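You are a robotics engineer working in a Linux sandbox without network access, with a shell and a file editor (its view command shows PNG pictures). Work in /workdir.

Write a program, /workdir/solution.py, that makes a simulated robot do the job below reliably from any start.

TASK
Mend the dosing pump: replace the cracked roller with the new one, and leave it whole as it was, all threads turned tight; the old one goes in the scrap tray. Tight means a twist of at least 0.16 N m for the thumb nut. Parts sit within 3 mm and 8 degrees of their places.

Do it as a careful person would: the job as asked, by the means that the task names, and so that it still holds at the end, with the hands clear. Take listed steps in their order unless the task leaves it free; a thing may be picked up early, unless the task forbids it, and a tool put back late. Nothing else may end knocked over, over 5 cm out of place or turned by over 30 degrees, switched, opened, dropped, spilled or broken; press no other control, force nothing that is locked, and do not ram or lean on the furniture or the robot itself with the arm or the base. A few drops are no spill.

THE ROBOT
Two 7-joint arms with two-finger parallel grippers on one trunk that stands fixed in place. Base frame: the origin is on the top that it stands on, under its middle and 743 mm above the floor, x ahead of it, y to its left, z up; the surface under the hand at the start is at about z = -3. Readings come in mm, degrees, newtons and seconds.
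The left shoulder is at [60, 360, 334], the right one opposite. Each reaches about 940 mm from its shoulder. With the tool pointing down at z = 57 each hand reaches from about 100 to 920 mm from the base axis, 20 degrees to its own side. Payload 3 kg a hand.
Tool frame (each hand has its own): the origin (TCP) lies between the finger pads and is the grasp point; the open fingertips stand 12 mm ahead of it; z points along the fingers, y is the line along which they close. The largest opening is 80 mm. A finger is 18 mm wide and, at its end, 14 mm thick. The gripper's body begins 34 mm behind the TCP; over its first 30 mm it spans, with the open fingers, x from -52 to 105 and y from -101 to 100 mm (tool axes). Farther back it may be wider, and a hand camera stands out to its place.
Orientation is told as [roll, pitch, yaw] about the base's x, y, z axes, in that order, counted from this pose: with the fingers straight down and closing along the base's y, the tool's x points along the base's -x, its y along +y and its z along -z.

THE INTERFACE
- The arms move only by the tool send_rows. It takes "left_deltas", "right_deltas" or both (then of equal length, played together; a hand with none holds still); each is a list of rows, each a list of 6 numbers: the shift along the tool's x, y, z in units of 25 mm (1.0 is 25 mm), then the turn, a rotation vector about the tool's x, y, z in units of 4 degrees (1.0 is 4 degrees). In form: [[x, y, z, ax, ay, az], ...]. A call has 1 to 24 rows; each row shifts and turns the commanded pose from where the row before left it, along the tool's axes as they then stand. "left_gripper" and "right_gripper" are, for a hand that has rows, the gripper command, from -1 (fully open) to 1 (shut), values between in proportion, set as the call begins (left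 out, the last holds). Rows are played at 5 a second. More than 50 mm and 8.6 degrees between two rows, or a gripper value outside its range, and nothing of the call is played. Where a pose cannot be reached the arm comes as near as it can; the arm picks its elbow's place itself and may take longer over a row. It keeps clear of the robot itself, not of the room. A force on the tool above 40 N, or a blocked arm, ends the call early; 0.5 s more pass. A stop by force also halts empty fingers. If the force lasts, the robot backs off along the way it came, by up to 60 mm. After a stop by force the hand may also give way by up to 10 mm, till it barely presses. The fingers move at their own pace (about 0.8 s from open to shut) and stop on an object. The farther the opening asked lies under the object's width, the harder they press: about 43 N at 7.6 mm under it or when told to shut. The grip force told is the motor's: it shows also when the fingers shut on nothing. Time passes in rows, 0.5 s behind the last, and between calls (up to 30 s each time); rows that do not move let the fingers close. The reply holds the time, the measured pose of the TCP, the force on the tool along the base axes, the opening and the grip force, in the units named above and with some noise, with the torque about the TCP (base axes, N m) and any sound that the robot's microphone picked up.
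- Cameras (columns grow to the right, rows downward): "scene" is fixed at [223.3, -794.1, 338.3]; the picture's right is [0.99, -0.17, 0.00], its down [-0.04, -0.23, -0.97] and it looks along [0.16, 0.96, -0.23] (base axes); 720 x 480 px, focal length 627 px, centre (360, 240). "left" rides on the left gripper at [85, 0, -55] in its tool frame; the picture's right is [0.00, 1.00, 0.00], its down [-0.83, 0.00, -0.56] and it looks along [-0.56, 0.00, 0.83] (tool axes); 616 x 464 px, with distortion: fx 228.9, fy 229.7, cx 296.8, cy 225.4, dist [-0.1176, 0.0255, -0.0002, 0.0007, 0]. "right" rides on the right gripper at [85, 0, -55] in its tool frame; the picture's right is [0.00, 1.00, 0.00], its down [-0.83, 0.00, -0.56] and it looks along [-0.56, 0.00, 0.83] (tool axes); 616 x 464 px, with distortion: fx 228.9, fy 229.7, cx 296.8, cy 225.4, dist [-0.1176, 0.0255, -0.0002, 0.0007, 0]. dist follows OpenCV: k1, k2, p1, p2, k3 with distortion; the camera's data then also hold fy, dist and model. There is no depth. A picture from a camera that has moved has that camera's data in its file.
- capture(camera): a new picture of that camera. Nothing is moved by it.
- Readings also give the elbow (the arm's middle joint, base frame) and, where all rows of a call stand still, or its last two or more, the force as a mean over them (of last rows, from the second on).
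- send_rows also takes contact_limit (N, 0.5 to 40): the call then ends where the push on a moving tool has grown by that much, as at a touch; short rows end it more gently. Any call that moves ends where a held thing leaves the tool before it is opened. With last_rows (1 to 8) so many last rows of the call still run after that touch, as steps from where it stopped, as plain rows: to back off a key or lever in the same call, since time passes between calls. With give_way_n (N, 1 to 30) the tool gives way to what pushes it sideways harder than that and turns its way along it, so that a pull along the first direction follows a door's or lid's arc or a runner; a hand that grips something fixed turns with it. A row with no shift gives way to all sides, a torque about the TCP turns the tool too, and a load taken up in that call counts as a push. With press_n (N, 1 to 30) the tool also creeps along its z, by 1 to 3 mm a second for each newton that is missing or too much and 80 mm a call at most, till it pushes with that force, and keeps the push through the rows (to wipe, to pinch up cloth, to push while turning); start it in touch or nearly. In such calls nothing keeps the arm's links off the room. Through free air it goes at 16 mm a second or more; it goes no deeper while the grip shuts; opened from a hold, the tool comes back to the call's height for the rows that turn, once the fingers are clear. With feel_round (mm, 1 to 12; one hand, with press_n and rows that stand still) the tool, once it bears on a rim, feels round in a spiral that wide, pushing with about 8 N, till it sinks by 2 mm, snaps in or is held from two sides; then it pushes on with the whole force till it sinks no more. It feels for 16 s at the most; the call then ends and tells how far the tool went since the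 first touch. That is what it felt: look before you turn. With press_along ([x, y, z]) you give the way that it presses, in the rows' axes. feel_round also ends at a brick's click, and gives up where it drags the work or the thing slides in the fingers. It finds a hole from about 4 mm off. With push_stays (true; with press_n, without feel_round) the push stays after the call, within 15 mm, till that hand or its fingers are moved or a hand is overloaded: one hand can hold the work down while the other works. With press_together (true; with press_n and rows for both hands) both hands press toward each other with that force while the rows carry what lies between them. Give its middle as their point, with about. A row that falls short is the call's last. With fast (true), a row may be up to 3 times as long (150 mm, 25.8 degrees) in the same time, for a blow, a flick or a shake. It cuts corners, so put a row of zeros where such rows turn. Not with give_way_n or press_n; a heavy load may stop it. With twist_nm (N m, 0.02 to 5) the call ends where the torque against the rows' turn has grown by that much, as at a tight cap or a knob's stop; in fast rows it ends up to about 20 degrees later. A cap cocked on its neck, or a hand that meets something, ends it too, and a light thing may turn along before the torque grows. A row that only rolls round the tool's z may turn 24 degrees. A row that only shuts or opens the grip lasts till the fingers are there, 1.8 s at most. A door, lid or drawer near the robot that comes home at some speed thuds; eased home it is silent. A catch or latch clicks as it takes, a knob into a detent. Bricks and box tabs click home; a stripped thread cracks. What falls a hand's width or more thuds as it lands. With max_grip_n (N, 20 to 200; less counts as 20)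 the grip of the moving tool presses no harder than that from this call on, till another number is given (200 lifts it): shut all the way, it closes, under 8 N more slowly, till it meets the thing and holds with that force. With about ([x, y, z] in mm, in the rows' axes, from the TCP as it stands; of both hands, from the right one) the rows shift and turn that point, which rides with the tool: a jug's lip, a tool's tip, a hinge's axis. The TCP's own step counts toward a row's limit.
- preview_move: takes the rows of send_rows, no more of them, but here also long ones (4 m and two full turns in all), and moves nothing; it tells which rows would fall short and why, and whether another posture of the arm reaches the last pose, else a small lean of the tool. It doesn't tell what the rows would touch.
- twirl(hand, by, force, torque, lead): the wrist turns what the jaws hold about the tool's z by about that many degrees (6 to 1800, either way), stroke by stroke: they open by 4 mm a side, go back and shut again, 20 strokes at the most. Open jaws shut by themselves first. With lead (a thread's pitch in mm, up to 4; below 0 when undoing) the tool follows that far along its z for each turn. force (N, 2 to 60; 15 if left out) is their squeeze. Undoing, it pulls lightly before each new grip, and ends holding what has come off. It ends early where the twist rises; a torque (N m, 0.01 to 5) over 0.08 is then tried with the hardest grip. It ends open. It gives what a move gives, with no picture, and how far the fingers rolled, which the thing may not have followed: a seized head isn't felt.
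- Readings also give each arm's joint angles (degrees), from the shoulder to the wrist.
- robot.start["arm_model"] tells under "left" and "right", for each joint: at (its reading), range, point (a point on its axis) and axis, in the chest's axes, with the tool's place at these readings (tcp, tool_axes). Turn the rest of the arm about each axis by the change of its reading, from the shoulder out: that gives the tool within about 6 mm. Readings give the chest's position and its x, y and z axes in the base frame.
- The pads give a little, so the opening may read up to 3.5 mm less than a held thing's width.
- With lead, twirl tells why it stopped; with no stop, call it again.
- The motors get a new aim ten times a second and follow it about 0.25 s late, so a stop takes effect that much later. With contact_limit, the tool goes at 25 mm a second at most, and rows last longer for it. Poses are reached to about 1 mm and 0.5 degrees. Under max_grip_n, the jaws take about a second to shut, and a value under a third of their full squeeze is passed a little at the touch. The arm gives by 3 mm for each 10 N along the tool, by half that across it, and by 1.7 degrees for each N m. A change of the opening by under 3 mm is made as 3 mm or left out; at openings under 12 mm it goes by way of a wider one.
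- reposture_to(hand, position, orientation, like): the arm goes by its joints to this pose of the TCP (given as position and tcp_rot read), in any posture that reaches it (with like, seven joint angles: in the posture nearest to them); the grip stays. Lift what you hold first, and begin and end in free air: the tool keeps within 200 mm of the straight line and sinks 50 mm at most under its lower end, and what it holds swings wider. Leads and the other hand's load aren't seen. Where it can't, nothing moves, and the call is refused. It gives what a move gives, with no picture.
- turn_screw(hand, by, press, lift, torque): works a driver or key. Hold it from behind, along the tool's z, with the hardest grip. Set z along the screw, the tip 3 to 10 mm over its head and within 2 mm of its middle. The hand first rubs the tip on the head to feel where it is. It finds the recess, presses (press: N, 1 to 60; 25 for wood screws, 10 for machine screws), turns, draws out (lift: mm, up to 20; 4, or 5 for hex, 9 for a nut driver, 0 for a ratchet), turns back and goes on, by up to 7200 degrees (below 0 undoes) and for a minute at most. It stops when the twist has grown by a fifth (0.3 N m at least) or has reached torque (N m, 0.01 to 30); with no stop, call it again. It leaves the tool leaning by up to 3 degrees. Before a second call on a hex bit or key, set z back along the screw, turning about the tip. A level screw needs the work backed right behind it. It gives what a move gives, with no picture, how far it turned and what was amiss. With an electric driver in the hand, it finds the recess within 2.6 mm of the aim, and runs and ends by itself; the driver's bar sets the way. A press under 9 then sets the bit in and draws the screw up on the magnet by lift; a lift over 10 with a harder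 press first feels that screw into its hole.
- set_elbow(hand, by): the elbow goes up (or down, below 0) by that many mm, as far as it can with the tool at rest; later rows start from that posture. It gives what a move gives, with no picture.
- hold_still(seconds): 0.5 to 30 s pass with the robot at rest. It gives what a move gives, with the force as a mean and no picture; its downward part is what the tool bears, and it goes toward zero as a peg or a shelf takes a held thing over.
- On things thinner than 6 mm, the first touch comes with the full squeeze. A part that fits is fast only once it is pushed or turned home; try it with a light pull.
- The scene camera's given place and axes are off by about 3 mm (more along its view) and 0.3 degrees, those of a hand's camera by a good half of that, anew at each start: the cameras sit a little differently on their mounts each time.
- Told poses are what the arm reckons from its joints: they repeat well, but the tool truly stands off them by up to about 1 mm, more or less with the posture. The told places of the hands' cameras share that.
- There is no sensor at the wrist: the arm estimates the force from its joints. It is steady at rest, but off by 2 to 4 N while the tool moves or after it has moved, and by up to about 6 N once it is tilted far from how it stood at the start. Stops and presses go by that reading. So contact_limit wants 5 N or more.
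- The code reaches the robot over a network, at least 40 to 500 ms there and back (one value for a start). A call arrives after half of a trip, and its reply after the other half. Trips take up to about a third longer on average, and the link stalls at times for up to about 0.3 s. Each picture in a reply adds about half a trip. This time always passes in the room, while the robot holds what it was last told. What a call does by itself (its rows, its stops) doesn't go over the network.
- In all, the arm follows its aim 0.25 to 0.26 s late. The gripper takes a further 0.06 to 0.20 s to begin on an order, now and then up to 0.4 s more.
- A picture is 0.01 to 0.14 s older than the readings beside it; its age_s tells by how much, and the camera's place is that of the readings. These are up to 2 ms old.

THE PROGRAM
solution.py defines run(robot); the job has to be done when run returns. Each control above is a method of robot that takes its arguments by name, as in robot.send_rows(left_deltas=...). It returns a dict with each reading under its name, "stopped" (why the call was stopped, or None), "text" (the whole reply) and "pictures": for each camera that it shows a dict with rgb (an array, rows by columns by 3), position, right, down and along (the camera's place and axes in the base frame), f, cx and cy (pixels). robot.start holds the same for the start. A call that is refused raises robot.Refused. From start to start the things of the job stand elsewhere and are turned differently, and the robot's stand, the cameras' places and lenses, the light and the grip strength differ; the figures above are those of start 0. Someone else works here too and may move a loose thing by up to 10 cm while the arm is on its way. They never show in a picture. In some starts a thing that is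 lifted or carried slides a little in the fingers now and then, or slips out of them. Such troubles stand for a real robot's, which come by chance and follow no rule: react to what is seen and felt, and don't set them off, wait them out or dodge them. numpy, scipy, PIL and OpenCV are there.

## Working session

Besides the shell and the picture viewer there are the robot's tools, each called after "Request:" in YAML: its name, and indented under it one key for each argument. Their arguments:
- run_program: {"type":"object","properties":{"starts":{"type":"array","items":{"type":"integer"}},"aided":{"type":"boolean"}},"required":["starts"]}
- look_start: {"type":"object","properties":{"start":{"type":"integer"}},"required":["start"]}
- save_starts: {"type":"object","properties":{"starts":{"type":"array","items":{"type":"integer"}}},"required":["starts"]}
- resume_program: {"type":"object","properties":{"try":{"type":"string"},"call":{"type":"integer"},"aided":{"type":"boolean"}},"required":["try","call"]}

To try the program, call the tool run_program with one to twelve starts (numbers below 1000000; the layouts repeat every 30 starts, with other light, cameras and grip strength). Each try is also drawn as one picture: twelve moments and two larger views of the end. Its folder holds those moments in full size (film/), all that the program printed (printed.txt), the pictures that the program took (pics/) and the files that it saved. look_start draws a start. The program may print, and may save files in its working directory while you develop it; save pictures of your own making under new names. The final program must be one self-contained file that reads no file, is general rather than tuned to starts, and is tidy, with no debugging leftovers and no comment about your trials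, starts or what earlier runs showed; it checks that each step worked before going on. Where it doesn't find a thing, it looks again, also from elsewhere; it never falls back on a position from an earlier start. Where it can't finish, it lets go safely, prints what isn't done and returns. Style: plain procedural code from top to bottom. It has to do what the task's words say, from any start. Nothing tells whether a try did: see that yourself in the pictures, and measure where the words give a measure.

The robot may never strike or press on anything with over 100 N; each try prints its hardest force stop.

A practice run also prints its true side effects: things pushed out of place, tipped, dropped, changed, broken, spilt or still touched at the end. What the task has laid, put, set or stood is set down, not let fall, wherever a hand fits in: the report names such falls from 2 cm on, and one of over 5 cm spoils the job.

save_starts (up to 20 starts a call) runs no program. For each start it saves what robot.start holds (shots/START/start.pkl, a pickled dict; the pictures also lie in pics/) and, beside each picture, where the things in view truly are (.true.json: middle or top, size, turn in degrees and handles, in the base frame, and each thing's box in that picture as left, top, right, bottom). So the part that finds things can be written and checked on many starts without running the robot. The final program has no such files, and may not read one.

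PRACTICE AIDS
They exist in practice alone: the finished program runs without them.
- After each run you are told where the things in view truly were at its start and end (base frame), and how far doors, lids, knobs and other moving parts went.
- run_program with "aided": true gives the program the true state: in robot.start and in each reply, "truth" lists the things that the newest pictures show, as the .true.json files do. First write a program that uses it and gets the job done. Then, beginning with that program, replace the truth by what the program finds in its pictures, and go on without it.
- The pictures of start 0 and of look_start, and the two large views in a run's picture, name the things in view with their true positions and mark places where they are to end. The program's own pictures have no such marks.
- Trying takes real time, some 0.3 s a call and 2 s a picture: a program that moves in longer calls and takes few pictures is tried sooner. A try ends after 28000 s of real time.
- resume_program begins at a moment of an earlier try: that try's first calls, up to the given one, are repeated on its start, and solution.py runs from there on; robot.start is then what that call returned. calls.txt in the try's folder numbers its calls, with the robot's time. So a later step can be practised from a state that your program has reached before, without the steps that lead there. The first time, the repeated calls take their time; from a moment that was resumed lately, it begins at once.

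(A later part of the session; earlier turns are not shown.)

```bash
cd /workdir/dev && cat src/c_move.py
```

```text
# ---------------------------------------------------------------- moving the arm

def make_arm(name, side):
    shoulder, home, park = np.array([SHOULDER, HOME, PARK]) * [1, side, 1]
    return SimpleNamespace(name=name, side=side, shoulder=shoulder, home=home, park=park,
                           yaws=sorted(side * yaw for yaw in YAW_RANGE),
                           camera_error=np.zeros(3), white=None, table_tint=None)


def reach(arm, place):
    return norm((place - arm.shoulder)[:2])


def bearing(place):
    return heading(place - job.arm.shoulder)


def reading(name):
    return job.reply[f"{job.arm.name}_{name}"]


def for_arm(**arguments):
    return {f"{job.arm.name}_{name}": value for name, value in arguments.items()}


def measured():
    R = Rotation.from_euler("xyz", reading("tcp_rot"), degrees=True).as_matrix() @ TOOL_DOWN
    return np.array(reading("position"), float), R


def rebase():
    """Goes on from the measured pose instead of the commanded one."""
    job.p, job.R = measured()
    yaw, job.pitch, _ = Rotation.from_matrix(job.R @ TOOL_DOWN).as_euler("ZYX", degrees=True)
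    job.yaw = wrap(yaw, job.arm.side * reading("joint angles")[6] + bearing(job.p))


def take_in(reply):
    """Keeps track of the hand and of the part in it. Returns why the call was stopped, if it was."""
    job.reply, stopped, part = reply, reply["stopped"] or "", job.held
    short = "out of reach" in reply["text"]
    if stopped or short:
        rebase()
    if part:
        p, R = measured()
        part.p, part.R = p + R @ job.hold.p, R @ job.hold.R
        if "left the tool" in stopped or reading("width") < 0.6 * job.hold.width:
            job.held, part.p = None, at_height(part.p, support_at(part.p) + part.foot)
            raise Trouble(f"the {part.name} has slipped out of the fingers")
    if short:
        raise OutOfReach("the arm falls short of its aim")
    return stopped


def kept_out(p, radius):
    """The point, shifted away from the shoulder to at least that radius."""
    return p + max(0, radius - reach(job.arm, p)) * toward(bearing(p))


def route(start, end, step, turn=7.5):
    """Poses (p, yaw, pitch) from start to end, on a line that bends where it passes close to the shoulder."""
    first, last = (np.r_[p, yaw, pitch, min(reach(job.arm, p), 430)] for p, yaw, pitch in (start, end))
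    bow = 1 / np.sinc((bearing(end[0]) - bearing(start[0])) / 360) ** 3
    count = int(max(1, np.ceil(bow * norm(end[0] - start[0]) / step), np.ceil(norm((last - first)[3:5]) / turn)))
    return [(kept_out(row[:3], row[5]), row[3], row[4]) for row in np.linspace(first, last, count + 1)]


def rows_through(p, R, poses):
    rows = []
    for next_p, yaw, pitch in poses:
        next_R = tool_axes(yaw, pitch)
        turn = Rotation.from_matrix(R.T @ next_R).as_rotvec(degrees=True)
        rows.append(np.r_[R.T @ (next_p - p) / 25, turn / 4].tolist())
        p, R = next_p, next_R
    return rows


def play(poses, **options):
    for first in range(0, len(poses), 24):
        some = poses[first:first + 24]
        rows = rows_through(job.p, job.R, some)
        job.p, job.yaw, job.pitch = some[-1]
        job.R = tool_axes(job.yaw, job.pitch)
        stopped = take_in(job.robot.send_rows(**for_arm(deltas=rows), **options))
        if stopped:
            return stopped
    return ""


def move(p, yaw=None, pitch=None, step=30.0, **options):
    """Moves in a line. Returns why it was stopped, if it was."""
    end = (p, job.yaw if yaw is None else yaw, job.pitch if pitch is None else pitch)
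    return play(route((job.p, job.yaw, job.pitch), end, step)[1:], **options)


def move_freely(p, yaw=None, pitch=None, step=30.0):
    if move(p, yaw, pitch, step):
        raise Trouble("the arm has met something on its way")


def settle(p, yaw, pitch):
    """Moves to a pose nearby and corrects what the arm has missed it by."""
    move_freely(p, yaw, pitch, 12)
    for _ in range(3):
        here, R = measured()
        if norm((here - p)[:2]) < 0.4 and abs(here[2] - p[2]) < 0.8 and norm(R - tool_axes(yaw, pitch)) < 0.015:
            return
        rebase()
        move_freely(p, yaw, pitch, 3)
    if norm(measured()[0] - p) > 3:
        raise Trouble("the arm is held off its aim")


def carried_points():
    points = hand_points(reading("width"))
    return np.vstack([points, held_points()]) if job.held else points


def clear_height(poses, z, margin):
    """The least height of the TCP, from z upward, at which the hand has room in all these poses."""
    points, blocks = carried_points(), obstacles()
    cloud = np.vstack([placed(points, (at_height(p, 0), yaw, pitch)) for p, yaw, pitch in poses])
    z = max(z, job.table + margin - cloud[:, 2].min())
    while gap(cloud + z * UP, blocks) < margin:
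        z += 6
    return z


def slack(pose):
    """How far the wrist keeps from where the arm is cramped or stretched, or meets the other one."""
    wrist = placed(-WRIST * UP, pose)
    return min(reach(job.arm, wrist) - WRIST_NEAR, WRIST_FAR - reach(job.arm, wrist), wrist[0] - WRIST_X,
               *(reach(arm, wrist) - SHOULDER_ROOM for arm in job.arms))


def way_to(pose, step, turn):
    """Up, across and down to the pose, over all that is in the way and round where the arm is cramped."""
    here = (job.p, job.yaw, job.pitch)
    level = [here, pose]
    if min(map(slack, route(here, pose, 15))) < min(0, slack(here), slack(pose)) - 5:
        level[1:1] = [(kept_out(p, 430), yaw, pitch) for p, yaw, pitch in level]
    across = sum((route(a, b, 15) for a, b in zip(level, level[1:])), [])
    z = clear_height(across, min(max(job.p[2], pose[0][2]), 350), 12)
    corners = [here] + [(at_height(p, z), yaw, pitch) for p, yaw, pitch in level] + [pose]
    return [route(a, b, step, turn)[1:] for a, b in zip(corners, corners[1:])
            if norm(a[0] - b[0]) + abs(a[1] - b[1]) + abs(a[2] - b[2]) > 0.01]


def last_row_short(poses):
    """The number of the last of these poses that the arm would fall short of, or 0."""
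    text = job.robot.preview_move(**for_arm(deltas=rows_through(job.p, job.R, poses)))["text"]
    short = re.search(r"fall short: row ([^(]*)", text)
    return max(map(int, re.findall(r"\d+", short.group(1)))) if short else 0


def edge_homeward():
    """Takes a step out of a place where the arm is stretched or hemmed in."""
    here, points, blocks = (job.p, job.yaw, job.pitch), carried_points(), obstacles()
    room = min(gap(placed(points, here), blocks) - 0.5, 8)
    steps = [job.p + length * toward(way) + rise * UP
             for length in (25, 60) for way in range(0, 360, 30) for rise in (0, 30)]
    for p in sorted(steps, key=lambda p: norm(p - job.arm.home)):
        way = route(here, (p, job.yaw, job.pitch), 8)[1:]
        if gap(np.vstack([placed(points, pose) for pose in way]), blocks) > room and not last_row_short(way):
            return move_freely(p, step=12)


def go_to(pose):
    for tries_left in range(3, -1, -1):
        try:
            for leg in way_to(pose, 22 if job.held else 35, 7):
                if norm(measured()[0] - job.p) > 1.5:
                    rebase()
                if play(leg):
                    raise Trouble("the arm has met something on its way")
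            return
        except OutOfReach:
            if not tries_left or norm((job.p - pose[0])[:2]) < 40:
                raise
            edge_homeward()


def straighten_arm():
    """The arm's spare joint drifts as it moves about. This untwists it, high over the table."""
    go_to((job.arm.home, 0, 0))
    for farther in (0, 40, 80):
        p = job.arm.home + farther * (toward(bearing(job.arm.home)) + 0.4 * UP)
        with contextlib.suppress(job.robot.Refused):
            take_in(job.robot.reposture_to(hand=job.arm.name, position=p.tolist(), orientation=[0, 0, 0],
                                           like=[50, -10, 0, 130, 0, 60, 50]))
            return rebase()


def arm_twist():
    return abs(reading("joint angles")[2])


def travel(p, yaw, pitch):
    if arm_twist() > 40 and not job.held:
        straighten_arm()
    go_to((p, yaw, pitch))


def reachable(*poses):
    """Whether the arm reaches the poses, one after the other, and can rise from the last one."""
    p, yaw, pitch = poses[-1]
    asked = [*poses, (at_height(p, job.table + 80), yaw, pitch), (at_height(p, job.table + 150), yaw, pitch)]
    way = sum(way_to(poses[0], 70, 25), [])[-18:]
    return last_row_short(way + asked) <= len(way)


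def feel_down(z, expected, limit=6.0):
    """Lowers the hand toward z till it touches. A stop well above the expected height has to repeat to count."""
    for _ in range(2):
        if not move(at_height(job.p, z), step=2, contact_limit=limit):
            return False
        if job.p[2] < expected + 2:
            break
        limit += 2
    return True


def press(newtons, rows=8):
    """Pushes along the tool with that force."""
    take_in(job.robot.send_rows(**for_arm(deltas=[STILL] * rows), press_n=newtons))
    rebase()


def set_jaws(opening):
    take_in(job.robot.send_rows(**for_arm(deltas=[STILL], gripper=1 - opening / 40)))


def opening_for(part):
    return SPARE + (job.hold.width if part is job.held else part.width * job.scale)


def let_go():
    opening, job.held = opening_for(job.held), None
    set_jaws(opening)


# ---------------------------------------------------------------- looking

def capture():
    return job.robot.capture(camera=job.arm.name)["pictures"][job.arm.name]


def look():
    return make_view(capture(), measured()[1], reading("width"))


def use_arm(arm):
    """Goes on with that arm and its camera; the other arm is parked out to its side."""
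    if job.arm is not arm:
        go_to((job.arm.park, 0, 0))
        job.arm, job.failed_grips = arm, []
        rebase()
    if arm.white is None:
        travel(np.array([400.0, 200.0 * arm.side, 345.0]), 0, 20)
        learn_colours(capture())


def stance(place):
    """A yaw and pitch in which the arm can hold the camera over that place."""
    lean = np.clip((420 - reach(job.arm, place)) / 180, 0, 1)
    return lean * np.clip(bearing(place), -60, 60), lean * 30


def look_from(eye, yaw, pitch):
    """A picture with the camera as near to that place as there is room and reach for."""
    p = eye - tool_axes(yaw, pitch) @ CAMERA
    with contextlib.suppress(OutOfReach):
        travel(at_height(p, clear_height([(p, yaw, pitch)], p[2], 15)), yaw, pitch)
    return look()


def look_closely(point, distance=130.0, least_pitch=0.0):
    """Two pictures from the sides and one from straight above."""
    yaw, pitch = stance(point)
    above = point + distance * UP
    eyes = [above + 65 * toward(yaw + side) for side in (90, -90, 0, 45, -45)]
    eyes.sort(key=lambda eye: not in_sight(eye, point + 0.15 * (eye - point), 10))
    return [look_from(eye, yaw, max(pitch, least_pitch)) for eye in eyes[:2] + [above]]


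def look_over_table(wider=False):
    """Pictures of the whole work area from high above."""
    places = [(400, 200), (520, 50), (400, -100), (290, 30)]
    if wider:
        places = [(380, 380), (520, 330), (540, -20), (440, -200), (310, -200)]
    views = []
    for place in places:
        with contextlib.suppress(OutOfReach):
            travel(at_height(place, 345), 0, 20)
        views.append(look())
    return views


def pin_down(part, point):
    """Looks at a point from close by and, if the part is there, notes its pose. Tells whether it is."""
    views = look_closely(point)
    support = max(support_at(point), point[2] - max(part.foot, part.radius) - 3)
    p, R, likes = exact_pose(part, views, point, support, 14)
    if np.median(likes) < SURE[part.colour] or likes[-1] < 0.7 * SURE[part.colour]:
        return False
    if tilt_of(R[:, 2]) < (25 if part is job.nut and p[2] < support_at(p) + part.foot + 2 else 7):
        R = turned(heading(R[:, 0]))
    resting = support_at(p) + lowest(part, R)
    part.p, part.R = at_height(p, resting) if p[2] < resting + 3 else p, R
    return True


def locate(part):
    """Finds a loose part: first where it was last, then round about, then all over the table."""
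    if part.p is not None and pin_down(part, part.p):
        return
    last, part.p = part.p, None
    for attempt in range(0 if last is not None else 1, 3):
        views = look_over_table(attempt == 2) if attempt else look_closely(at_height(last, job.table), 310, 22)
        for point in sightings(part, views)[:3]:
            if pin_down(part, point):
                return
    raise Trouble(f"the {part.name} is nowhere to be seen")
```

```bash
cd /workdir/dev && cat src/d_hand.py
```

```text
# ---------------------------------------------------------------- picking up and setting down

def over_seat(part):
    return part.seat is not None and norm((part.p - part.seat)[:2]) < 3 and tilt_of(part.R[:, 2]) < 7


def in_yaw_range(yaw, period=360.0):
    """The yaws within the wrist's range that are the same as this one."""
    low, high = job.arm.yaws
    return np.arange(wrap(yaw, low + period / 2, period), high, period)


def grip_pose(part, middle, top, yaw, pitch, aside=0.0):
    """Where the tool stands to grip the part about middle, that far off the pads' own middle.

    top is the way to the end that the part is held by when it is fitted; zero for a grip that has no such end.
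    """
    across, _, ahead = tool_axes(yaw, pitch).T
    slant = np.sqrt(1 - np.clip(top @ ahead, -1, 0) ** 2)
    tips = middle + 3 * slant * top + (7 * slant - part.tip * job.scale * (1 - slant)) * ahead + aside * across
    floor = part.p[2] - lowest(part, part.R) + 9 * norm(ahead[:2]) + 1.5
    return at_height(tips, max(tips[2], floor)) - FINGERTIP * ahead, yaw, pitch


def seat_grip(part):
    return grip_pose(part, part.p, UP, part.seat_grip_yaw, 0)


def backed_off(pose, distance):
    p, yaw, pitch = pose
    return p - distance * tool_axes(yaw, pitch)[:, 2], yaw, pitch


def sides_to_grip(part):
    """(cost, way, middle, top, width): the sides from which a part that doesn't stand upright can be gripped."""
    axis, none = part.R[:, 2], np.zeros(3)
    tilt = tilt_of(axis)
    if part is job.plate and tilt > 60:
        spokes, chord = [part.R @ toward(angle) for angle in (0, 120, 240)], PIN_CIRCLE / 2 - 2.5 * (tilt > 150)
        return [(0, heading(np.cross(spoke, axis)) - 90, part.p - job.scale * (chord * spoke + 5.4 * axis),
                 none, OVER_TWO_EYES) for spoke in spokes if abs(np.cross(spoke, axis)[2]) < 0.5]
    if tilt > 150:
        return [(0, way, part.p, axis, part.width) for way in range(0, 360, 15)]
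    sides = [(0, heading(axis), part.p, axis, part.width)]
    if tilt > 60 and is_roller(part):
        sides.append((0, heading(-axis), part.p, -axis, part.width))
    if abs(tilt - 90) < 25 and part is not job.cover:
        sides += [(100, heading(axis) + turn, part.p, none, 2 * part.foot - 1) for turn in (90, -90)]
    return sides


def grip_choices(part):
    """(cost, middle, top, yaw, pitch, width): the grips on the part; those that can set it upright cost least."""
    axis, choices = part.R[:, 2], []
    tilt = tilt_of(axis)
    if tilt < 30:
        yaws = in_yaw_range(heading(part.R[:, 0]), 60) if part is job.plate else in_yaw_range(part.grip_yaw, 15)
        for yaw, pitch in itertools.product(yaws, (0, -15, 15, -30, 30, 40)):
            choices.append((3 * tilt + 3 * abs(pitch) + 100 * (pitch != 0) + abs(yaw - part.grip_yaw) / 10,
                            part.p, axis, yaw, pitch, part.width))
    for cost, way, middle, top, width in sides_to_grip(part) if tilt >= 7 else []:
        for turn, limit in ((0, PITCH_RANGE[1]), (180, PITCH_RANGE[0])):
            for yaw, share in itertools.product(in_yaw_range(way + turn), (1, 0.67, 0.33, 0, -0.5)):
                pitch = share * np.clip(limit, -tilt, tilt)
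                choices.append((cost + tilt - abs(pitch) + tilt * (1 - share) + abs(yaw) / 20,
                                middle, top, yaw, pitch, width))
    return choices


def grips_with_room(part):
    """(cost, pose, width, opening), the best first. In a tight spot the fingers also open less or keep off a little."""
    blocks, grips = obstacles(but=part), []
    for cost, *grip, width in grip_choices(part):
        width *= job.scale
        for shallow, spare, aside in itertools.product((0, 4.5), (SPARE, SPARE / 2), (0, -4, 4)):
            pose, hand = backed_off(grip_pose(part, *grip, aside), shallow), hand_points(width + spare)
            room = gap(np.vstack([placed(hand, pose), placed(hand, backed_off(pose, 42))]), blocks)
            if room > 0 and gap(placed(hand_points(width + 4), pose), part_blocks(part)) > -1:
                failures = sum(ramp(abs(wrap(pose[1] - yaw, 0, 180)) + abs(pose[2] - pitch), 70, 0)
                               for p, yaw, pitch in job.failed_grips if norm(pose[0] - p) < 20)
                risk = 200 * failures + 4 * max(0, -slack(pose)) + 3 * max(0, 10 - room) + 30 * max(0, 3 - room)
                grips.append((cost + risk + 8 * abs(aside) + 6 * (SPARE - spare) + 14 * shallow,
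                              pose, width, width + spare))
            if abs(room) > 10:
                break
    return sorted(grips, key=lambda choice: choice[0])


def loose_parts(but):
    return [part for part in job.parts if part is not but and part.p is not None and not part.fitted]


def choose_grip(part):
    """The best grip that has room and is within reach, as (pose, width, opening)."""
    if over_seat(part):
        return seat_grip(part), part.width * job.scale, opening_for(part)
    grips = grips_with_room(part)
    for _, pose, width, opening in grips[:40]:
        if reachable(backed_off(pose, 42), pose):
            return pose, width, opening
    near = [other for other in loose_parts(part)
            if other is not job.old and norm((other.p - part.p)[:2]) < 25 + 3 * other.radius]
    part.crowded_by = min(near, key=lambda other: norm(other.p - part.p), default=None)
    part.beyond = job.arm
    raise Trouble(f"there is no room to grip the {part.name}")


def still_there(part):
    """A last look before the fingers go down round the part."""
    view = look()
    if not in_sight(eye_of(view), part.p, 0.5 * min(part.radius, 14)):
        return True
    p = triangulate(part, [view], part.p, part.R, 8)
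    p, _, likes = refine(part, [view], p, part.R, AXES[:2])
    return norm(p - part.p) < (3.5 if job.arm is job.main else 8) and likes[0] > 0.6 * SURE[part.colour]


def note_hold(part):
    """Notes how the part sits in the closed fingers, which have centred and squared it."""
    p, R = measured()
    attitude = R.T @ part.R
    if is_roller(part) and attitude[2, 2] > 0:
        attitude = attitude @ TOOL_DOWN
    axis = attitude[:, 2]
    square = Rotation.align_vectors([axis * ([0, 1, 0] if abs(axis[1]) > 0.7 else [1, 0, 1])], [axis])[0].as_matrix()
    job.held, part.fitted, part.beyond = part, False, None
    job.hold = SimpleNamespace(p=R.T @ (part.p - p) * [1, 0, 1], R=square @ attitude,
                               pitch=job.pitch, width=reading("width"), bias=0)
    part.p, part.R = p + R @ job.hold.p, R @ job.hold.R


def go_round(part, pose):
    """Brings the open fingers to their grip pose, by feel and slowly at the end."""
    near = (job.p, job.yaw, job.pitch)
    way = route(near, backed_off(pose, 5), 4)[1:] + route(backed_off(pose, 5), pose, 1.3)[1:]
    if play(way, contact_limit=7):
        if norm(job.p - pose[0]) > 2.5:
            raise Trouble(f"the fingers have met something on the way to the {part.name}")
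        pose = (at_height(pose[0], max(pose[0][2], job.p[2] + 0.5)), *pose[1:])
    settle(*pose)


def pick_up(part):
    """Grips the part and lifts it clear. Tells whether it was still where it had been seen."""
    set_jaws(opening_for(part))
    pose, width, opening = choose_grip(part)
    if abs(opening - opening_for(part)) > 1:
        set_jaws(opening)
    job.failed_grips.append(pose)
    travel(*backed_off(pose, 42))
    settle(*backed_off(pose, 34))
    if not part.fitted and not still_there(part):
        job.failed_grips.pop()
        return False
    go_round(part, pose)
    set_jaws(0)
    if abs(reading("width") - width) > 3:
        set_jaws(opening)
        part.fitted = False
        raise Trouble(f"the fingers have missed the {part.name}")
    job.failed_grips.pop()
    note_hold(part)
    part.grip_yaw = pose[1]
    lift_clear()
    return True


def lift_clear():
    """Draws the part up, slowly at first: it may sit tight in its seat, or lie close under something."""
    start, yaw, pitch, part, blocks = job.p, job.yaw, job.pitch, job.held, obstacles()
    if part is not job.old and in_sight(placed(CAMERA, (start, yaw, pitch)), part.p, 8):
        job.hold.bias = seen_in_hand()
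    if support_at(part.p) == job.table and gap(placed(held_points(), (start, yaw, pitch)), blocks) < 4:
        start = max((start + 2 * UP + 8 * toward(way) for way in range(0, 360, 30)),
                    key=lambda p: gap(placed(carried_points(), (p, yaw, pitch)), blocks))
        move_freely(start, step=2)
    move_freely(start + 12 * UP, step=2)
    move_freely(at_height(start, max(start[2] + 32, job.table + 62)), step=5)


def tilt_at(pitch):
    """The tilt of the part in the hand at that pitch of the tool."""
    return tilt_of(tool_axes(0, pitch) @ job.hold.R[:, 2])


def upright_pitch():
    """The pitch of the tool at which the part in the hand stands upright."""
    return float(np.degrees(np.arctan2(job.hold.R[0, 2], -job.hold.R[2, 2])))


def seen_in_hand():
    """How much farther out of the fingers a picture shows the held part than it is thought to sit."""
    part, view = job.held, look()
    mark = job.bore if part is job.new else part
    return max(np.arange(-5, 12, 0.25), key=lambda out: likeness(mark, view, part.p + out * view["tool"][:, 2], part.R))


def held_squarely():
    depth = FINGERTIP + job.held.tip * job.scale
    return abs(job.hold.pitch) + tilt_at(0) < 4 and abs(job.hold.p[0]) < 2 and -3 < job.hold.p[2] - depth < 5.5


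def pose_for(point, yaw, pitch):
    """The pose of the tool that brings the origin of the held part to that point."""
    return point - tool_axes(yaw, pitch) @ job.hold.p, yaw, pitch


def resting_pose(place, support, yaw, pitch):
    return pose_for(at_height(place, support + lowest(job.held, tool_axes(yaw, pitch) @ job.hold.R)), yaw, pitch)


def set_down(pose):
    """Lowers the held part till it touches, and lets go."""
    p, yaw, pitch = pose
    travel(p + 15 * UP, yaw, pitch)
    feel_down(p[2] - 10, p[2])
    part = job.held
    let_go()
    if tilt_of(part.R[:, 2]) < 35:
        part.R = turned(heading(part.R[:, 0]))
    move_freely(*backed_off((job.p, yaw, pitch), 25), step=12)


def free_places(part):
    """Places on the bare table, near the pump but out of the way of the other things, the best first."""
    bare = cv2.distanceTransform((job.taken < 0.5).astype(np.uint8), cv2.DIST_L2, 5) * CELL
    own, main = distances_to(job.arm.shoulder), distances_to(job.main.shoulder)
    cost = distances_to(job.pump) + np.maximum(0, MAP_X - job.pump[0]) + np.maximum(0, 370 - np.minimum(own, main))
    cost += np.maximum(0, 220 - MAP_X) + 5 * sum(np.maximum(0, 295 - distances_to(arm.shoulder)) for arm in job.arms)
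    cost += 500 * ((main < 320) | (main > 700))
    if part is job.cover:
        cost += 6 * np.maximum(0, 240 - distances_to(job.pump))
    keep_off = [(other.p, 170 if other is job.cover or part is job.cover else 90) for other in loose_parts(part)]
    for p, apart in keep_off + [(job.tray.p, 135 + part.radius), (job.p, 50)]:
        cost += 3 * np.maximum(0, apart - distances_to(p))
    usable = (bare > part.radius + 20) & (own > 320) & (own < 700) & (MAP_X > 190)
    return [place for place, value in peaks(np.where(usable, -cost, -np.inf), 200, 16) if value > -np.inf]


def way_to_lay(part):
    """(tilt, pitch): the most upright rest that the wrist can turn the held part to, or near enough to fall into."""
    ways = []
    for rest, pitch in itertools.product(part.rests, np.arange(PITCH_RANGE[0], PITCH_RANGE[1] + 1)):
        miss, allowed = round(abs(tilt_at(pitch) - rest)), 18 if rest else heading([part.foot, part.radius]) - 10
        ways.append(((max(0, miss - allowed), rest, miss, abs(pitch)), rest, pitch))
    return min(ways)[1:]


def lay_aside():
    """Sets the held part down on the table, as upright as it can be, with room for the next grip."""
    part = job.held
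    rest, pitch = way_to_lay(part)
    hand, blocks, places = hand_points(opening_for(part)), obstacles(), free_places(part)
    yaws = sorted(in_yaw_range(part.grip_yaw, 30),
                  key=lambda yaw: abs(yaw - part.grip_yaw) + abs(yaw + 40 * job.arm.side))
    for margin, count in ((15, 50), (5, 50), (15, None), (5, None)):
        for place, yaw in itertools.product(places[:count], yaws):
            pose = resting_pose(place, job.table, yaw, pitch)
            poses = [pose, (pose[0], yaw, 0)]
            poses += [(at_height(place, height(part.radius + 5)), yaw, lean) for lean in PITCH_RANGE if rest]
            cloud = np.vstack([placed(held_points(), pose)] + [placed(hand, other) for other in poses])
            if min(map(slack, poses)) > 0 and gap(cloud, blocks) > margin and \
                    reachable((pose[0] + 15 * UP, yaw, pitch), pose):
                part.grip_yaw = yaw if job.arm is job.main else 0
                return set_down(pose)
    raise Trouble(f"there is no room to set the {part.name} down")


def arm_for(part):
    """The arm that gets at the part best."""
    if part.fitted or part.p is None:
        return job.main
    return min(job.arms, key=lambda arm: (arm is part.beyond, not WRIST_NEAR < reach(arm, part.p) < WRIST_FAR,
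                                          arm is not job.main))


def fetch(part):
    """Ends with the part in the main arm's hand, held any way round."""
    neighbour, part.crowded_by = part.crowded_by, None
    if neighbour and not neighbour.fitted:
        fetch(neighbour)
        lay_aside()
    for _ in range(6):
        use_arm(arm_for(part))
        if not part.fitted:
            locate(part)
            if norm(part.p - job.tray.p) < 130:
                look_at_tray()
        if job.arm is arm_for(part) and pick_up(part):
            if job.arm is job.main:
                return
            lay_aside()
            part.beyond = job.arm
    raise Trouble(f"the {part.name} doesn't stay where it was seen")


def bring_over_seat(part, entry):
    """Ends with the part held squarely, with its foot just over the nominal height entry above its seat."""
    for attempt in range(8):
        if job.held is None:
            fetch(part)
        while held_squarely():
            yaw = part.seat_grip_yaw
            if part is job.cover or part is job.plate:
                yaw = wrap(part.seat_yaw + job.yaw - heading(part.R[:, 0]), np.mean(job.arm.yaws))
                yaw = min(in_yaw_range(yaw, 120), key=lambda other: abs(other - yaw))
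            point = at_height(part.seat, height(entry + part.foot))
            travel(*pose_for(point + 14 * UP, yaw, upright_pitch()))
            slid = seen_in_hand() - job.hold.bias
            if slid < -1.7 and attempt < 5:
                break
            if slid < 1.7:
                return settle(*pose_for(point + 6 * UP, yaw, upright_pitch()))
            job.hold.p = job.hold.p + slid * UP
            take_in(job.reply)
        lay_aside()
    raise Trouble(f"the {part.name} can't be held squarely")
```

```bash
cd /workdir/dev && cat src/e_job.py; cat stress2.py
```

```text
# ---------------------------------------------------------------- the steps of the job

def survey():
    """Finds the pump, the leaflet, the scrap tray and, roughly, the new roller."""
    views = []
    for wider in (False, True):
        views += look_over_table(wider)
        map_table(views)
        if find_pump(views) and find_tray(views):
            job.table = job.cover.p[2] - job.cover.seat_height
            find_leaflet()
            job.new.p = next(iter(sightings(job.new, views)), None)
            job.main = max(job.arms, key=lambda arm: min(reach(arm, job.pump), reach(arm, job.tray.p) + 90))
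            return
    raise Trouble("the pump or the scrap tray is nowhere to be seen")


def sight_knob():
    """Finds the knob and, from pictures with the hand turned differently, how far the camera is off its mount."""
    cover = job.cover
    views = [look_from(cover.p + 130 * UP, 0, 0)]
    for yaw in (-160 * job.arm.side, 0):
        travel(cover.p + 42 * UP, yaw, 0)
        views.append(look())
    job.arm.camera_error = np.zeros(3)
    rows, values = [0.1 * np.eye(5)[2:]], [np.zeros(3)]
    for view in views:
        ray = line_of_sight(cover, view, cover.p, AXES, 12)
        if ray is None:
            raise Trouble("the cover's knob isn't in the picture")
        across = AXES - np.outer(ray, ray)
        rows.append(across @ np.c_[AXES[:, :2], -view["tool"]])
        values.append(across @ (eye_of(view) - cover.p))
    rough = np.linalg.lstsq(np.vstack(rows), np.concatenate(values), rcond=None)[0]

    def likes(u):
        job.arm.camera_error = u[2:]
        return [likeness(cover, view, cover.p + u[:2] @ AXES[:2], AXES) for view in views]

    best = rough + climb(lambda u: sum(likes(rough + u)), 5)
    if min(likes(best)) < 0.75 * SURE["dark"] or norm(job.arm.camera_error) > 9:
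        job.arm.camera_error = np.zeros(3)
        raise Trouble("the cover's knob can't be made out")
    job.pump = at_height(cover.p[:2] + best[:2], 0)
    note_seat(cover, job.pump, 0, 0)


def touch(point):
    """Feels with the fingertips for the height of a surface that is thought to be at that point."""
    p = point + FINGERTIP * UP
    travel(p + 20 * UP, 0, 0)
    settle(p + 15 * UP, 0, 0)
    if not feel_down(p[2] - 15, p[2] + 3) or abs(job.p[2] - p[2]) > 13:
        raise Trouble("the fingers don't find a surface where it was seen")
    z = job.p[2] - FINGERTIP
    move_freely(job.p + 10 * UP)
    return z


def measure_pump():
    """Finds the heights of the cover and of the table by touch."""
    cover, opening = job.cover, 54
    set_jaws(opening)
    top = touch(cover.p + (COVER_TOP - cover.seat_height) * UP)
    job.table = top - COVER_TOP
    hand, blocks = hand_points(opening), obstacles()
    bare = [at_height(place, job.table) for place in free_places(job.nut)
            if gap(placed(hand, (at_height(place, job.table + FINGERTIP), 0, 0)), blocks) > 15]
    if not bare:
        raise Trouble("there is no room to feel for the table")
    table = touch(bare[0])
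    job.table, job.scale = table, (top - table) / COVER_TOP
    cover.p = at_height(cover.p, height(cover.seat_height))


def note_seat(part, place, yaw, grip_yaw):
    part.seat, part.seat_yaw = at_height(place, height(part.seat_height)), yaw
    part.p, part.R, part.fitted = part.seat, turned(yaw), True
    part.seat_grip_yaw = part.grip_yaw = grip_yaw


def take_off(part):
    """Takes a part off the pump and lays it on the table."""
    if job.held is None:
        if not part.fitted:
            locate(part)
            if support_at(part.p) == job.table:
                return
        fetch(part)
    lay_aside()


def take_cover_off():
    take_off(job.cover)


def sight_on_axis(part, views, turns=()):
    """The pose of a part that sits on the pump's axis, if the pictures show it there."""
    start = at_height(job.pump, height(part.seat_height))
    R = max((turned(yaw) for yaw in (range(0, 120, 10) if part is job.plate else [0])),
            key=lambda R: sum(likeness(part, view, start, R) for view in views))
    p, R, likes = refine(part, views, triangulate(part, views, start, R, 6), R, AXES, turns)
    if np.median(likes) < 0.8 * SURE[part.colour] or norm((p - start)[:2]) > 2.5:
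        raise Trouble(f"the {part.name} isn't to be seen on the pump")
    return p, R


def twirl(**options):
    job.reply = job.robot.twirl(hand=job.arm.name, **options)
    rebase()
    return job.reply["stopped"] or ""


def nut_rise():
    """Looks how far the nut between the open fingers stands over its seat."""
    view, nut = look(), job.nut
    guess = max((nut.seat + rise * UP for rise in range(-2, 13)), key=lambda p: likeness(nut, view, p, AXES))
    p, _, likes = refine(nut, [view], guess, AXES, [UP, view["tool"][:, 1]])
    if likes[0] < 0.75 * SURE["yellow"] or norm((p - nut.seat)[:2]) > 2.5:
        nut.fitted = False
        raise Trouble("the thumb nut has left the stud")
    nut.p = at_height(nut.seat, p[2])
    return proud_by(nut)


def reach_for_nut():
    pose = seat_grip(job.nut)
    if norm(job.p - pose[0]) < 8:
        return settle(pose[0], np.clip(job.yaw, *job.arm.yaws), 0)
    set_jaws(opening_for(job.nut))
    travel(*backed_off(pose, 22))
    settle(*backed_off(pose, 16))
    go_round(job.nut, pose)


def unscrew_nut():
    """Turns the nut off the stud and ends holding it."""
    nut = job.nut
    for _ in range(9):
        reach_for_nut()
        if "come off" in twirl(by=-1500, force=30, torque=1.0, lead=-THREAD_PITCH):
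            nut.p = at_height(measured()[0], job.p[2] - FINGERTIP - nut.tip * job.scale)
            note_hold(nut)
            return lift_clear()
        nut_rise()
    raise Trouble("the thumb nut doesn't come off")


def take_nut_off():
    nut = job.nut
    if nut.seat is None:
        p, _ = sight_on_axis(nut, look_closely(at_height(job.pump, height(nut.seat_height))))
        job.pump = at_height((job.pump + p) / 2, 0)
        note_seat(nut, job.pump, 0, 0)
    if nut.fitted:
        unscrew_nut()
    take_off(nut)


def take_plate_off():
    plate = job.plate
    if plate.seat is None:
        p, R = sight_on_axis(plate, look_closely(at_height(job.pump, height(plate.seat_height))), [UP])
        yaw = heading(R[:, 0])
        note_seat(plate, p, yaw, wrap(yaw, -45 * job.arm.side, 120))
        job.pins = [at_height(p + PIN_CIRCLE * job.scale * toward(yaw + turn), height(job.old.seat_height))
                    for turn in (0, 120, 240)]
    take_off(plate)


def find_cracked_roller():
    """The cracked roller is the discoloured one."""
    views = look_closely(at_height(job.pump, height(job.old.seat_height)))
    face = job.scale * disc(7, 11, 11)[0][None]
    stains = [np.mean([np.median(sample(view, "warmth", pin + face) - 0.3 * sample(view, "light", pin + face))
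                       for view in views]) for pin in job.pins]
    if max(stains) - np.median(stains) < 0.15:
        raise Trouble("the cracked roller can't be told from the others")
    pin = job.pins[np.argmax(stains)]
    yaw = wrap(heading(job.pump - pin), -60 * job.arm.side, 180)
    note_seat(job.old, pin, 0, yaw)
    job.new.seat, job.new.seat_grip_yaw = job.old.seat, yaw


def look_at_tray():
    """Finds the tray again from close by, as it may have been moved."""
    for _ in range(4):
        last = job.tray.p
        yaw, pitch = stance(last)
        if not find_tray([look_from(at_height(last, height(190)) - (45 - 3 * pitch) * toward(yaw), yaw, pitch)]):
            find_tray(look_over_table())
        elif norm(job.tray.p - last) < 15:
            return
    raise Trouble("the scrap tray is nowhere to be seen")


def in_tray(part):
    inside = np.abs(turned(job.tray.yaw).T @ (part.p - job.tray.p))[:2] < job.tray.half - 4
    return inside.all() and part.p[2] < job.table + TRAY_HEIGHT


def lower_into_tray():
    hand, blocks = hand_points(opening_for(job.old)), obstacles()
    yaws = sorted(in_yaw_range(0, 30), key=abs)
    for pitch, yaw in itertools.product((0, 15, -15, 28, -28, 40), yaws):
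        pose = resting_pose(job.tray.p, height(4), yaw, pitch)
        if slack(pose) > 0 and gap(placed(hand, pose), blocks) > 5 and reachable((pose[0] + 15 * UP, yaw, pitch), pose):
            return set_down(pose)
    raise Trouble("the hand can't get into the scrap tray")


def scrap_cracked_roller():
    old = job.old
    for _ in range(4):
        if job.held is None and not old.fitted:
            locate(old)
            look_at_tray()
            if in_tray(old):
                return
        if job.held is None:
            fetch(old)
        look_at_tray()
        lower_into_tray()
    raise Trouble("the cracked roller isn't in the scrap tray")


def proud_by(part):
    """How far the part in the hand still stands over its seat."""
    return part.p[2] - part.seat[2]


def lower_to(part, proud):
    """Lowers the held part till it stands that far over its seat, or touches."""
    z = job.p[2] - proud_by(part) + proud
    feel_down(z, max(z, job.p[2] - proud_by(part)), 9)


def feed_on(part, proud, enough):
    """Lowers the held part toward its seat. Where it lands on an edge above enough, it tries round about."""
    start, yaw, pitch = job.p, job.yaw, job.pitch
    for radius, way in [(0, 0), *itertools.product((1.2, 2.5), (180, 60, 300, 0, 120, 240))]:
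        settle(start + radius * toward(way), yaw, pitch)
        lower_to(part, proud)
        if proud_by(part) < enough:
            return
        move_freely(at_height(job.p, start[2]), step=4)
    raise Trouble(f"the {part.name} doesn't find the way onto its seat")


def push_home(part, newtons):
    press(newtons, rows=10)
    if proud_by(part) > 3:
        raise Trouble(f"the {part.name} doesn't go onto its seat")
    let_go()
    check_seated(part)


def check_seated(part):
    """Looks whether the part that was let go sits at its place."""
    part.p, part.R = part.seat, turned(part.seat_yaw)
    views = look_closely(part.seat)
    p, _, likes = refine(part, views, triangulate(part, views, part.p, part.R, 5), part.R, AXES)
    if norm(p - part.seat) > 3 or np.median(likes) < 0.7 * SURE[part.colour]:
        raise Trouble(f"the {part.name} doesn't sit at its place")
    part.fitted = True


def fit_new_roller():
    """On its pin, the roller's foot is tilted inward so that it passes the tube instead of landing on it."""
    new = job.new
    bring_over_seat(new, PIN_TOP)
    yaw, pitch = job.yaw, job.pitch
    feed_on(new, 11, 18)
    inward = np.sign(toward(yaw) @ (job.pump - new.seat))
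    move(*pose_for(new.p, yaw, pitch - 5 * inward), contact_limit=15)
    lower_to(new, 2.5)
    press(12)
    move(*pose_for(new.p, yaw, pitch - inward), contact_limit=15)
    push_home(new, 12)


def refit_plate():
    plate = job.plate
    bring_over_seat(plate, STUD_TOP)
    yaw = job.yaw
    feed_on(plate, -3, 10)
    for turn in (3, -3, 6, -6):
        if proud_by(plate) > 2.5:
            move(job.p + 2 * UP, yaw + turn, contact_limit=15)
            lower_to(plate, -3)
    push_home(plate, 15)


def twist_on_nut():
    """Turns the nut on with the hardest grip. The twist that it stands is what the reading drops by on letting go."""
    reach_for_nut()
    set_jaws(0)
    move(job.p, job.yaw - 6)
    move(job.p, job.yaw - 6)
    take_in(job.robot.hold_still(seconds=0.5))
    loaded = reading("ft_torque")[2]
    set_jaws(opening_for(job.nut))
    return loaded - reading("ft_torque")[2]


def screw_nut_on():
    nut = job.nut
    if not nut.fitted:
        bring_over_seat(nut, STUD_TOP)
        if arm_twist() > 85:
            straighten_arm()
            bring_over_seat(nut, STUD_TOP)
        if not feel_down(job.p[2] - 15, job.p[2] - 6, 8):
            raise Trouble("the thumb nut doesn't meet the stud")
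        job.held, nut.fitted = None, True
    for calls in range(8):
        if reading("width") > nut.width * job.scale + 5:
            reach_for_nut()
        stopped = twirl(by=1800, force=15, torque=NUT_TORQUE, lead=THREAD_PITCH)
        rise = nut_rise()
        if "torque asked" in stopped and rise < 2 and any(twist_on_nut() > 0.2 for _ in range(4)):
            return check_seated(nut)
        if calls > 0 and rise > 7.5:
            nut.fitted = False
            raise Trouble("the thumb nut doesn't take the thread")
    raise Trouble("the thumb nut doesn't come tight")


def refit_cover():
    cover = job.cover
    bring_over_seat(cover, RING_TOP)
    feed_on(cover, -2, 4.5)
    press(30, rows=12)
    if "snap" not in job.reply["text"] and proud_by(cover) > 0.7:
        raise Trouble("the cover doesn't snap home")
    let_go()
    check_seated(cover)


def draw_back():
    """Frees the hand after a step has gone wrong."""
    rebase()
    if not job.held and reading("gripper_force") > 3:
        set_jaws(reading("width") + SPARE)
    with contextlib.suppress(OutOfReach):
        if move(job.p + 30 * UP, step=3) and job.held:
            job.held.fitted = over_seat(job.held)
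            let_go()
            move(job.p + 30 * UP, step=3)
    if job.held:
        lay_aside()


def carry_out(step):
    """Tries a step till it works. Tells whether it did."""
    for _ in range(8):
        try:
            if job.tangled:
                draw_back()
                job.tangled = False
            use_arm(job.main)
            step()
            return True
        except (Trouble, job.robot.Refused) as trouble:
            print(f"Trying again: {trouble}.")
            job.tangled = True
    return False


def retire():
    """Sets down what the hand may still hold, and takes the hand away from the work."""
    with contextlib.suppress(Trouble, job.robot.Refused):
        draw_back()
    with contextlib.suppress(Trouble, job.robot.Refused):
        if job.held:
            feel_down(job.table, job.table)
            let_go()
    with contextlib.suppress(Trouble, job.robot.Refused):
        move(at_height(job.p, max(job.p[2], job.table + 240)))


def run(robot):
    left, right = make_arm("left", 1), make_arm("right", -1)
    job.__dict__.update(robot=robot, reply=robot.start, arms=[left, right], main=left, arm=right,
                        held=None, tangled=False, failed_grips=[],
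                        scale=1.0, table=0.0, pump=None, pins=[], leaflet=[], tray=None)
    make_parts()
    rebase()
    steps = [("finding the things on the table", survey),
             ("measuring the pump", measure_pump),
             ("finding the pump's axis", sight_knob),
             ("taking the cover off", take_cover_off),
             ("taking the thumb nut off", take_nut_off),
             ("taking the rotor plate off", take_plate_off),
             ("finding the cracked roller", find_cracked_roller),
             ("putting the cracked roller in the scrap tray", scrap_cracked_roller),
             ("fitting the new roller", fit_new_roller),
             ("putting the rotor plate back", refit_plate),
             ("screwing the thumb nut tight", screw_nut_on),
             ("putting the cover back", refit_cover)]
    while steps and carry_out(steps[0][1]):
        steps.pop(0)
    retire()
    print("Not done: " + ", ".join(task for task, _ in steps) + "." if steps else "The pump is mended.")

_lift = lift_clear; _S = SimpleNamespace(rng=None, done={}, p=0.75)
def _before(robot):
    _S.rng = np.random.default_rng(int(robot.start['pictures']['left']['rgb'].sum()) % 100000 + _SEED)
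def lift_clear():
    part, rng = job.held, _S.rng
    _lift()
    if part.name in _S.done or part.name not in _WHO: return
    _S.done[part.name] = 1
    if rng.random() > _S.p: return
    at = job.p + rng.choice([rng.uniform(0, 4), rng.uniform(5, 60)]) * toward(rng.uniform(0, 360))
    go_to((at_height(at, clear_height([(job.p, job.yaw, 0)], at[2], 12)), job.yaw + rng.uniform(-8, 8), rng.uniform(-8, 8)))
    _log('## DROP', part.name, _r(job.p))
    job.held = None; set_jaws(45); take_in(job.robot.hold_still(seconds=1))
    set_jaws(0)
    part.p = at_height(at, support_at(at) + part.foot)
    raise Trouble(f"the {part.name} has slipped (test)")
_SEED = 0; _WHO = ('thumb nut', 'rotor plate', 'cracked roller')
def fit_new_roller(): pass
refit_plate = screw_nut_on = refit_cover = fit_new_roller
```

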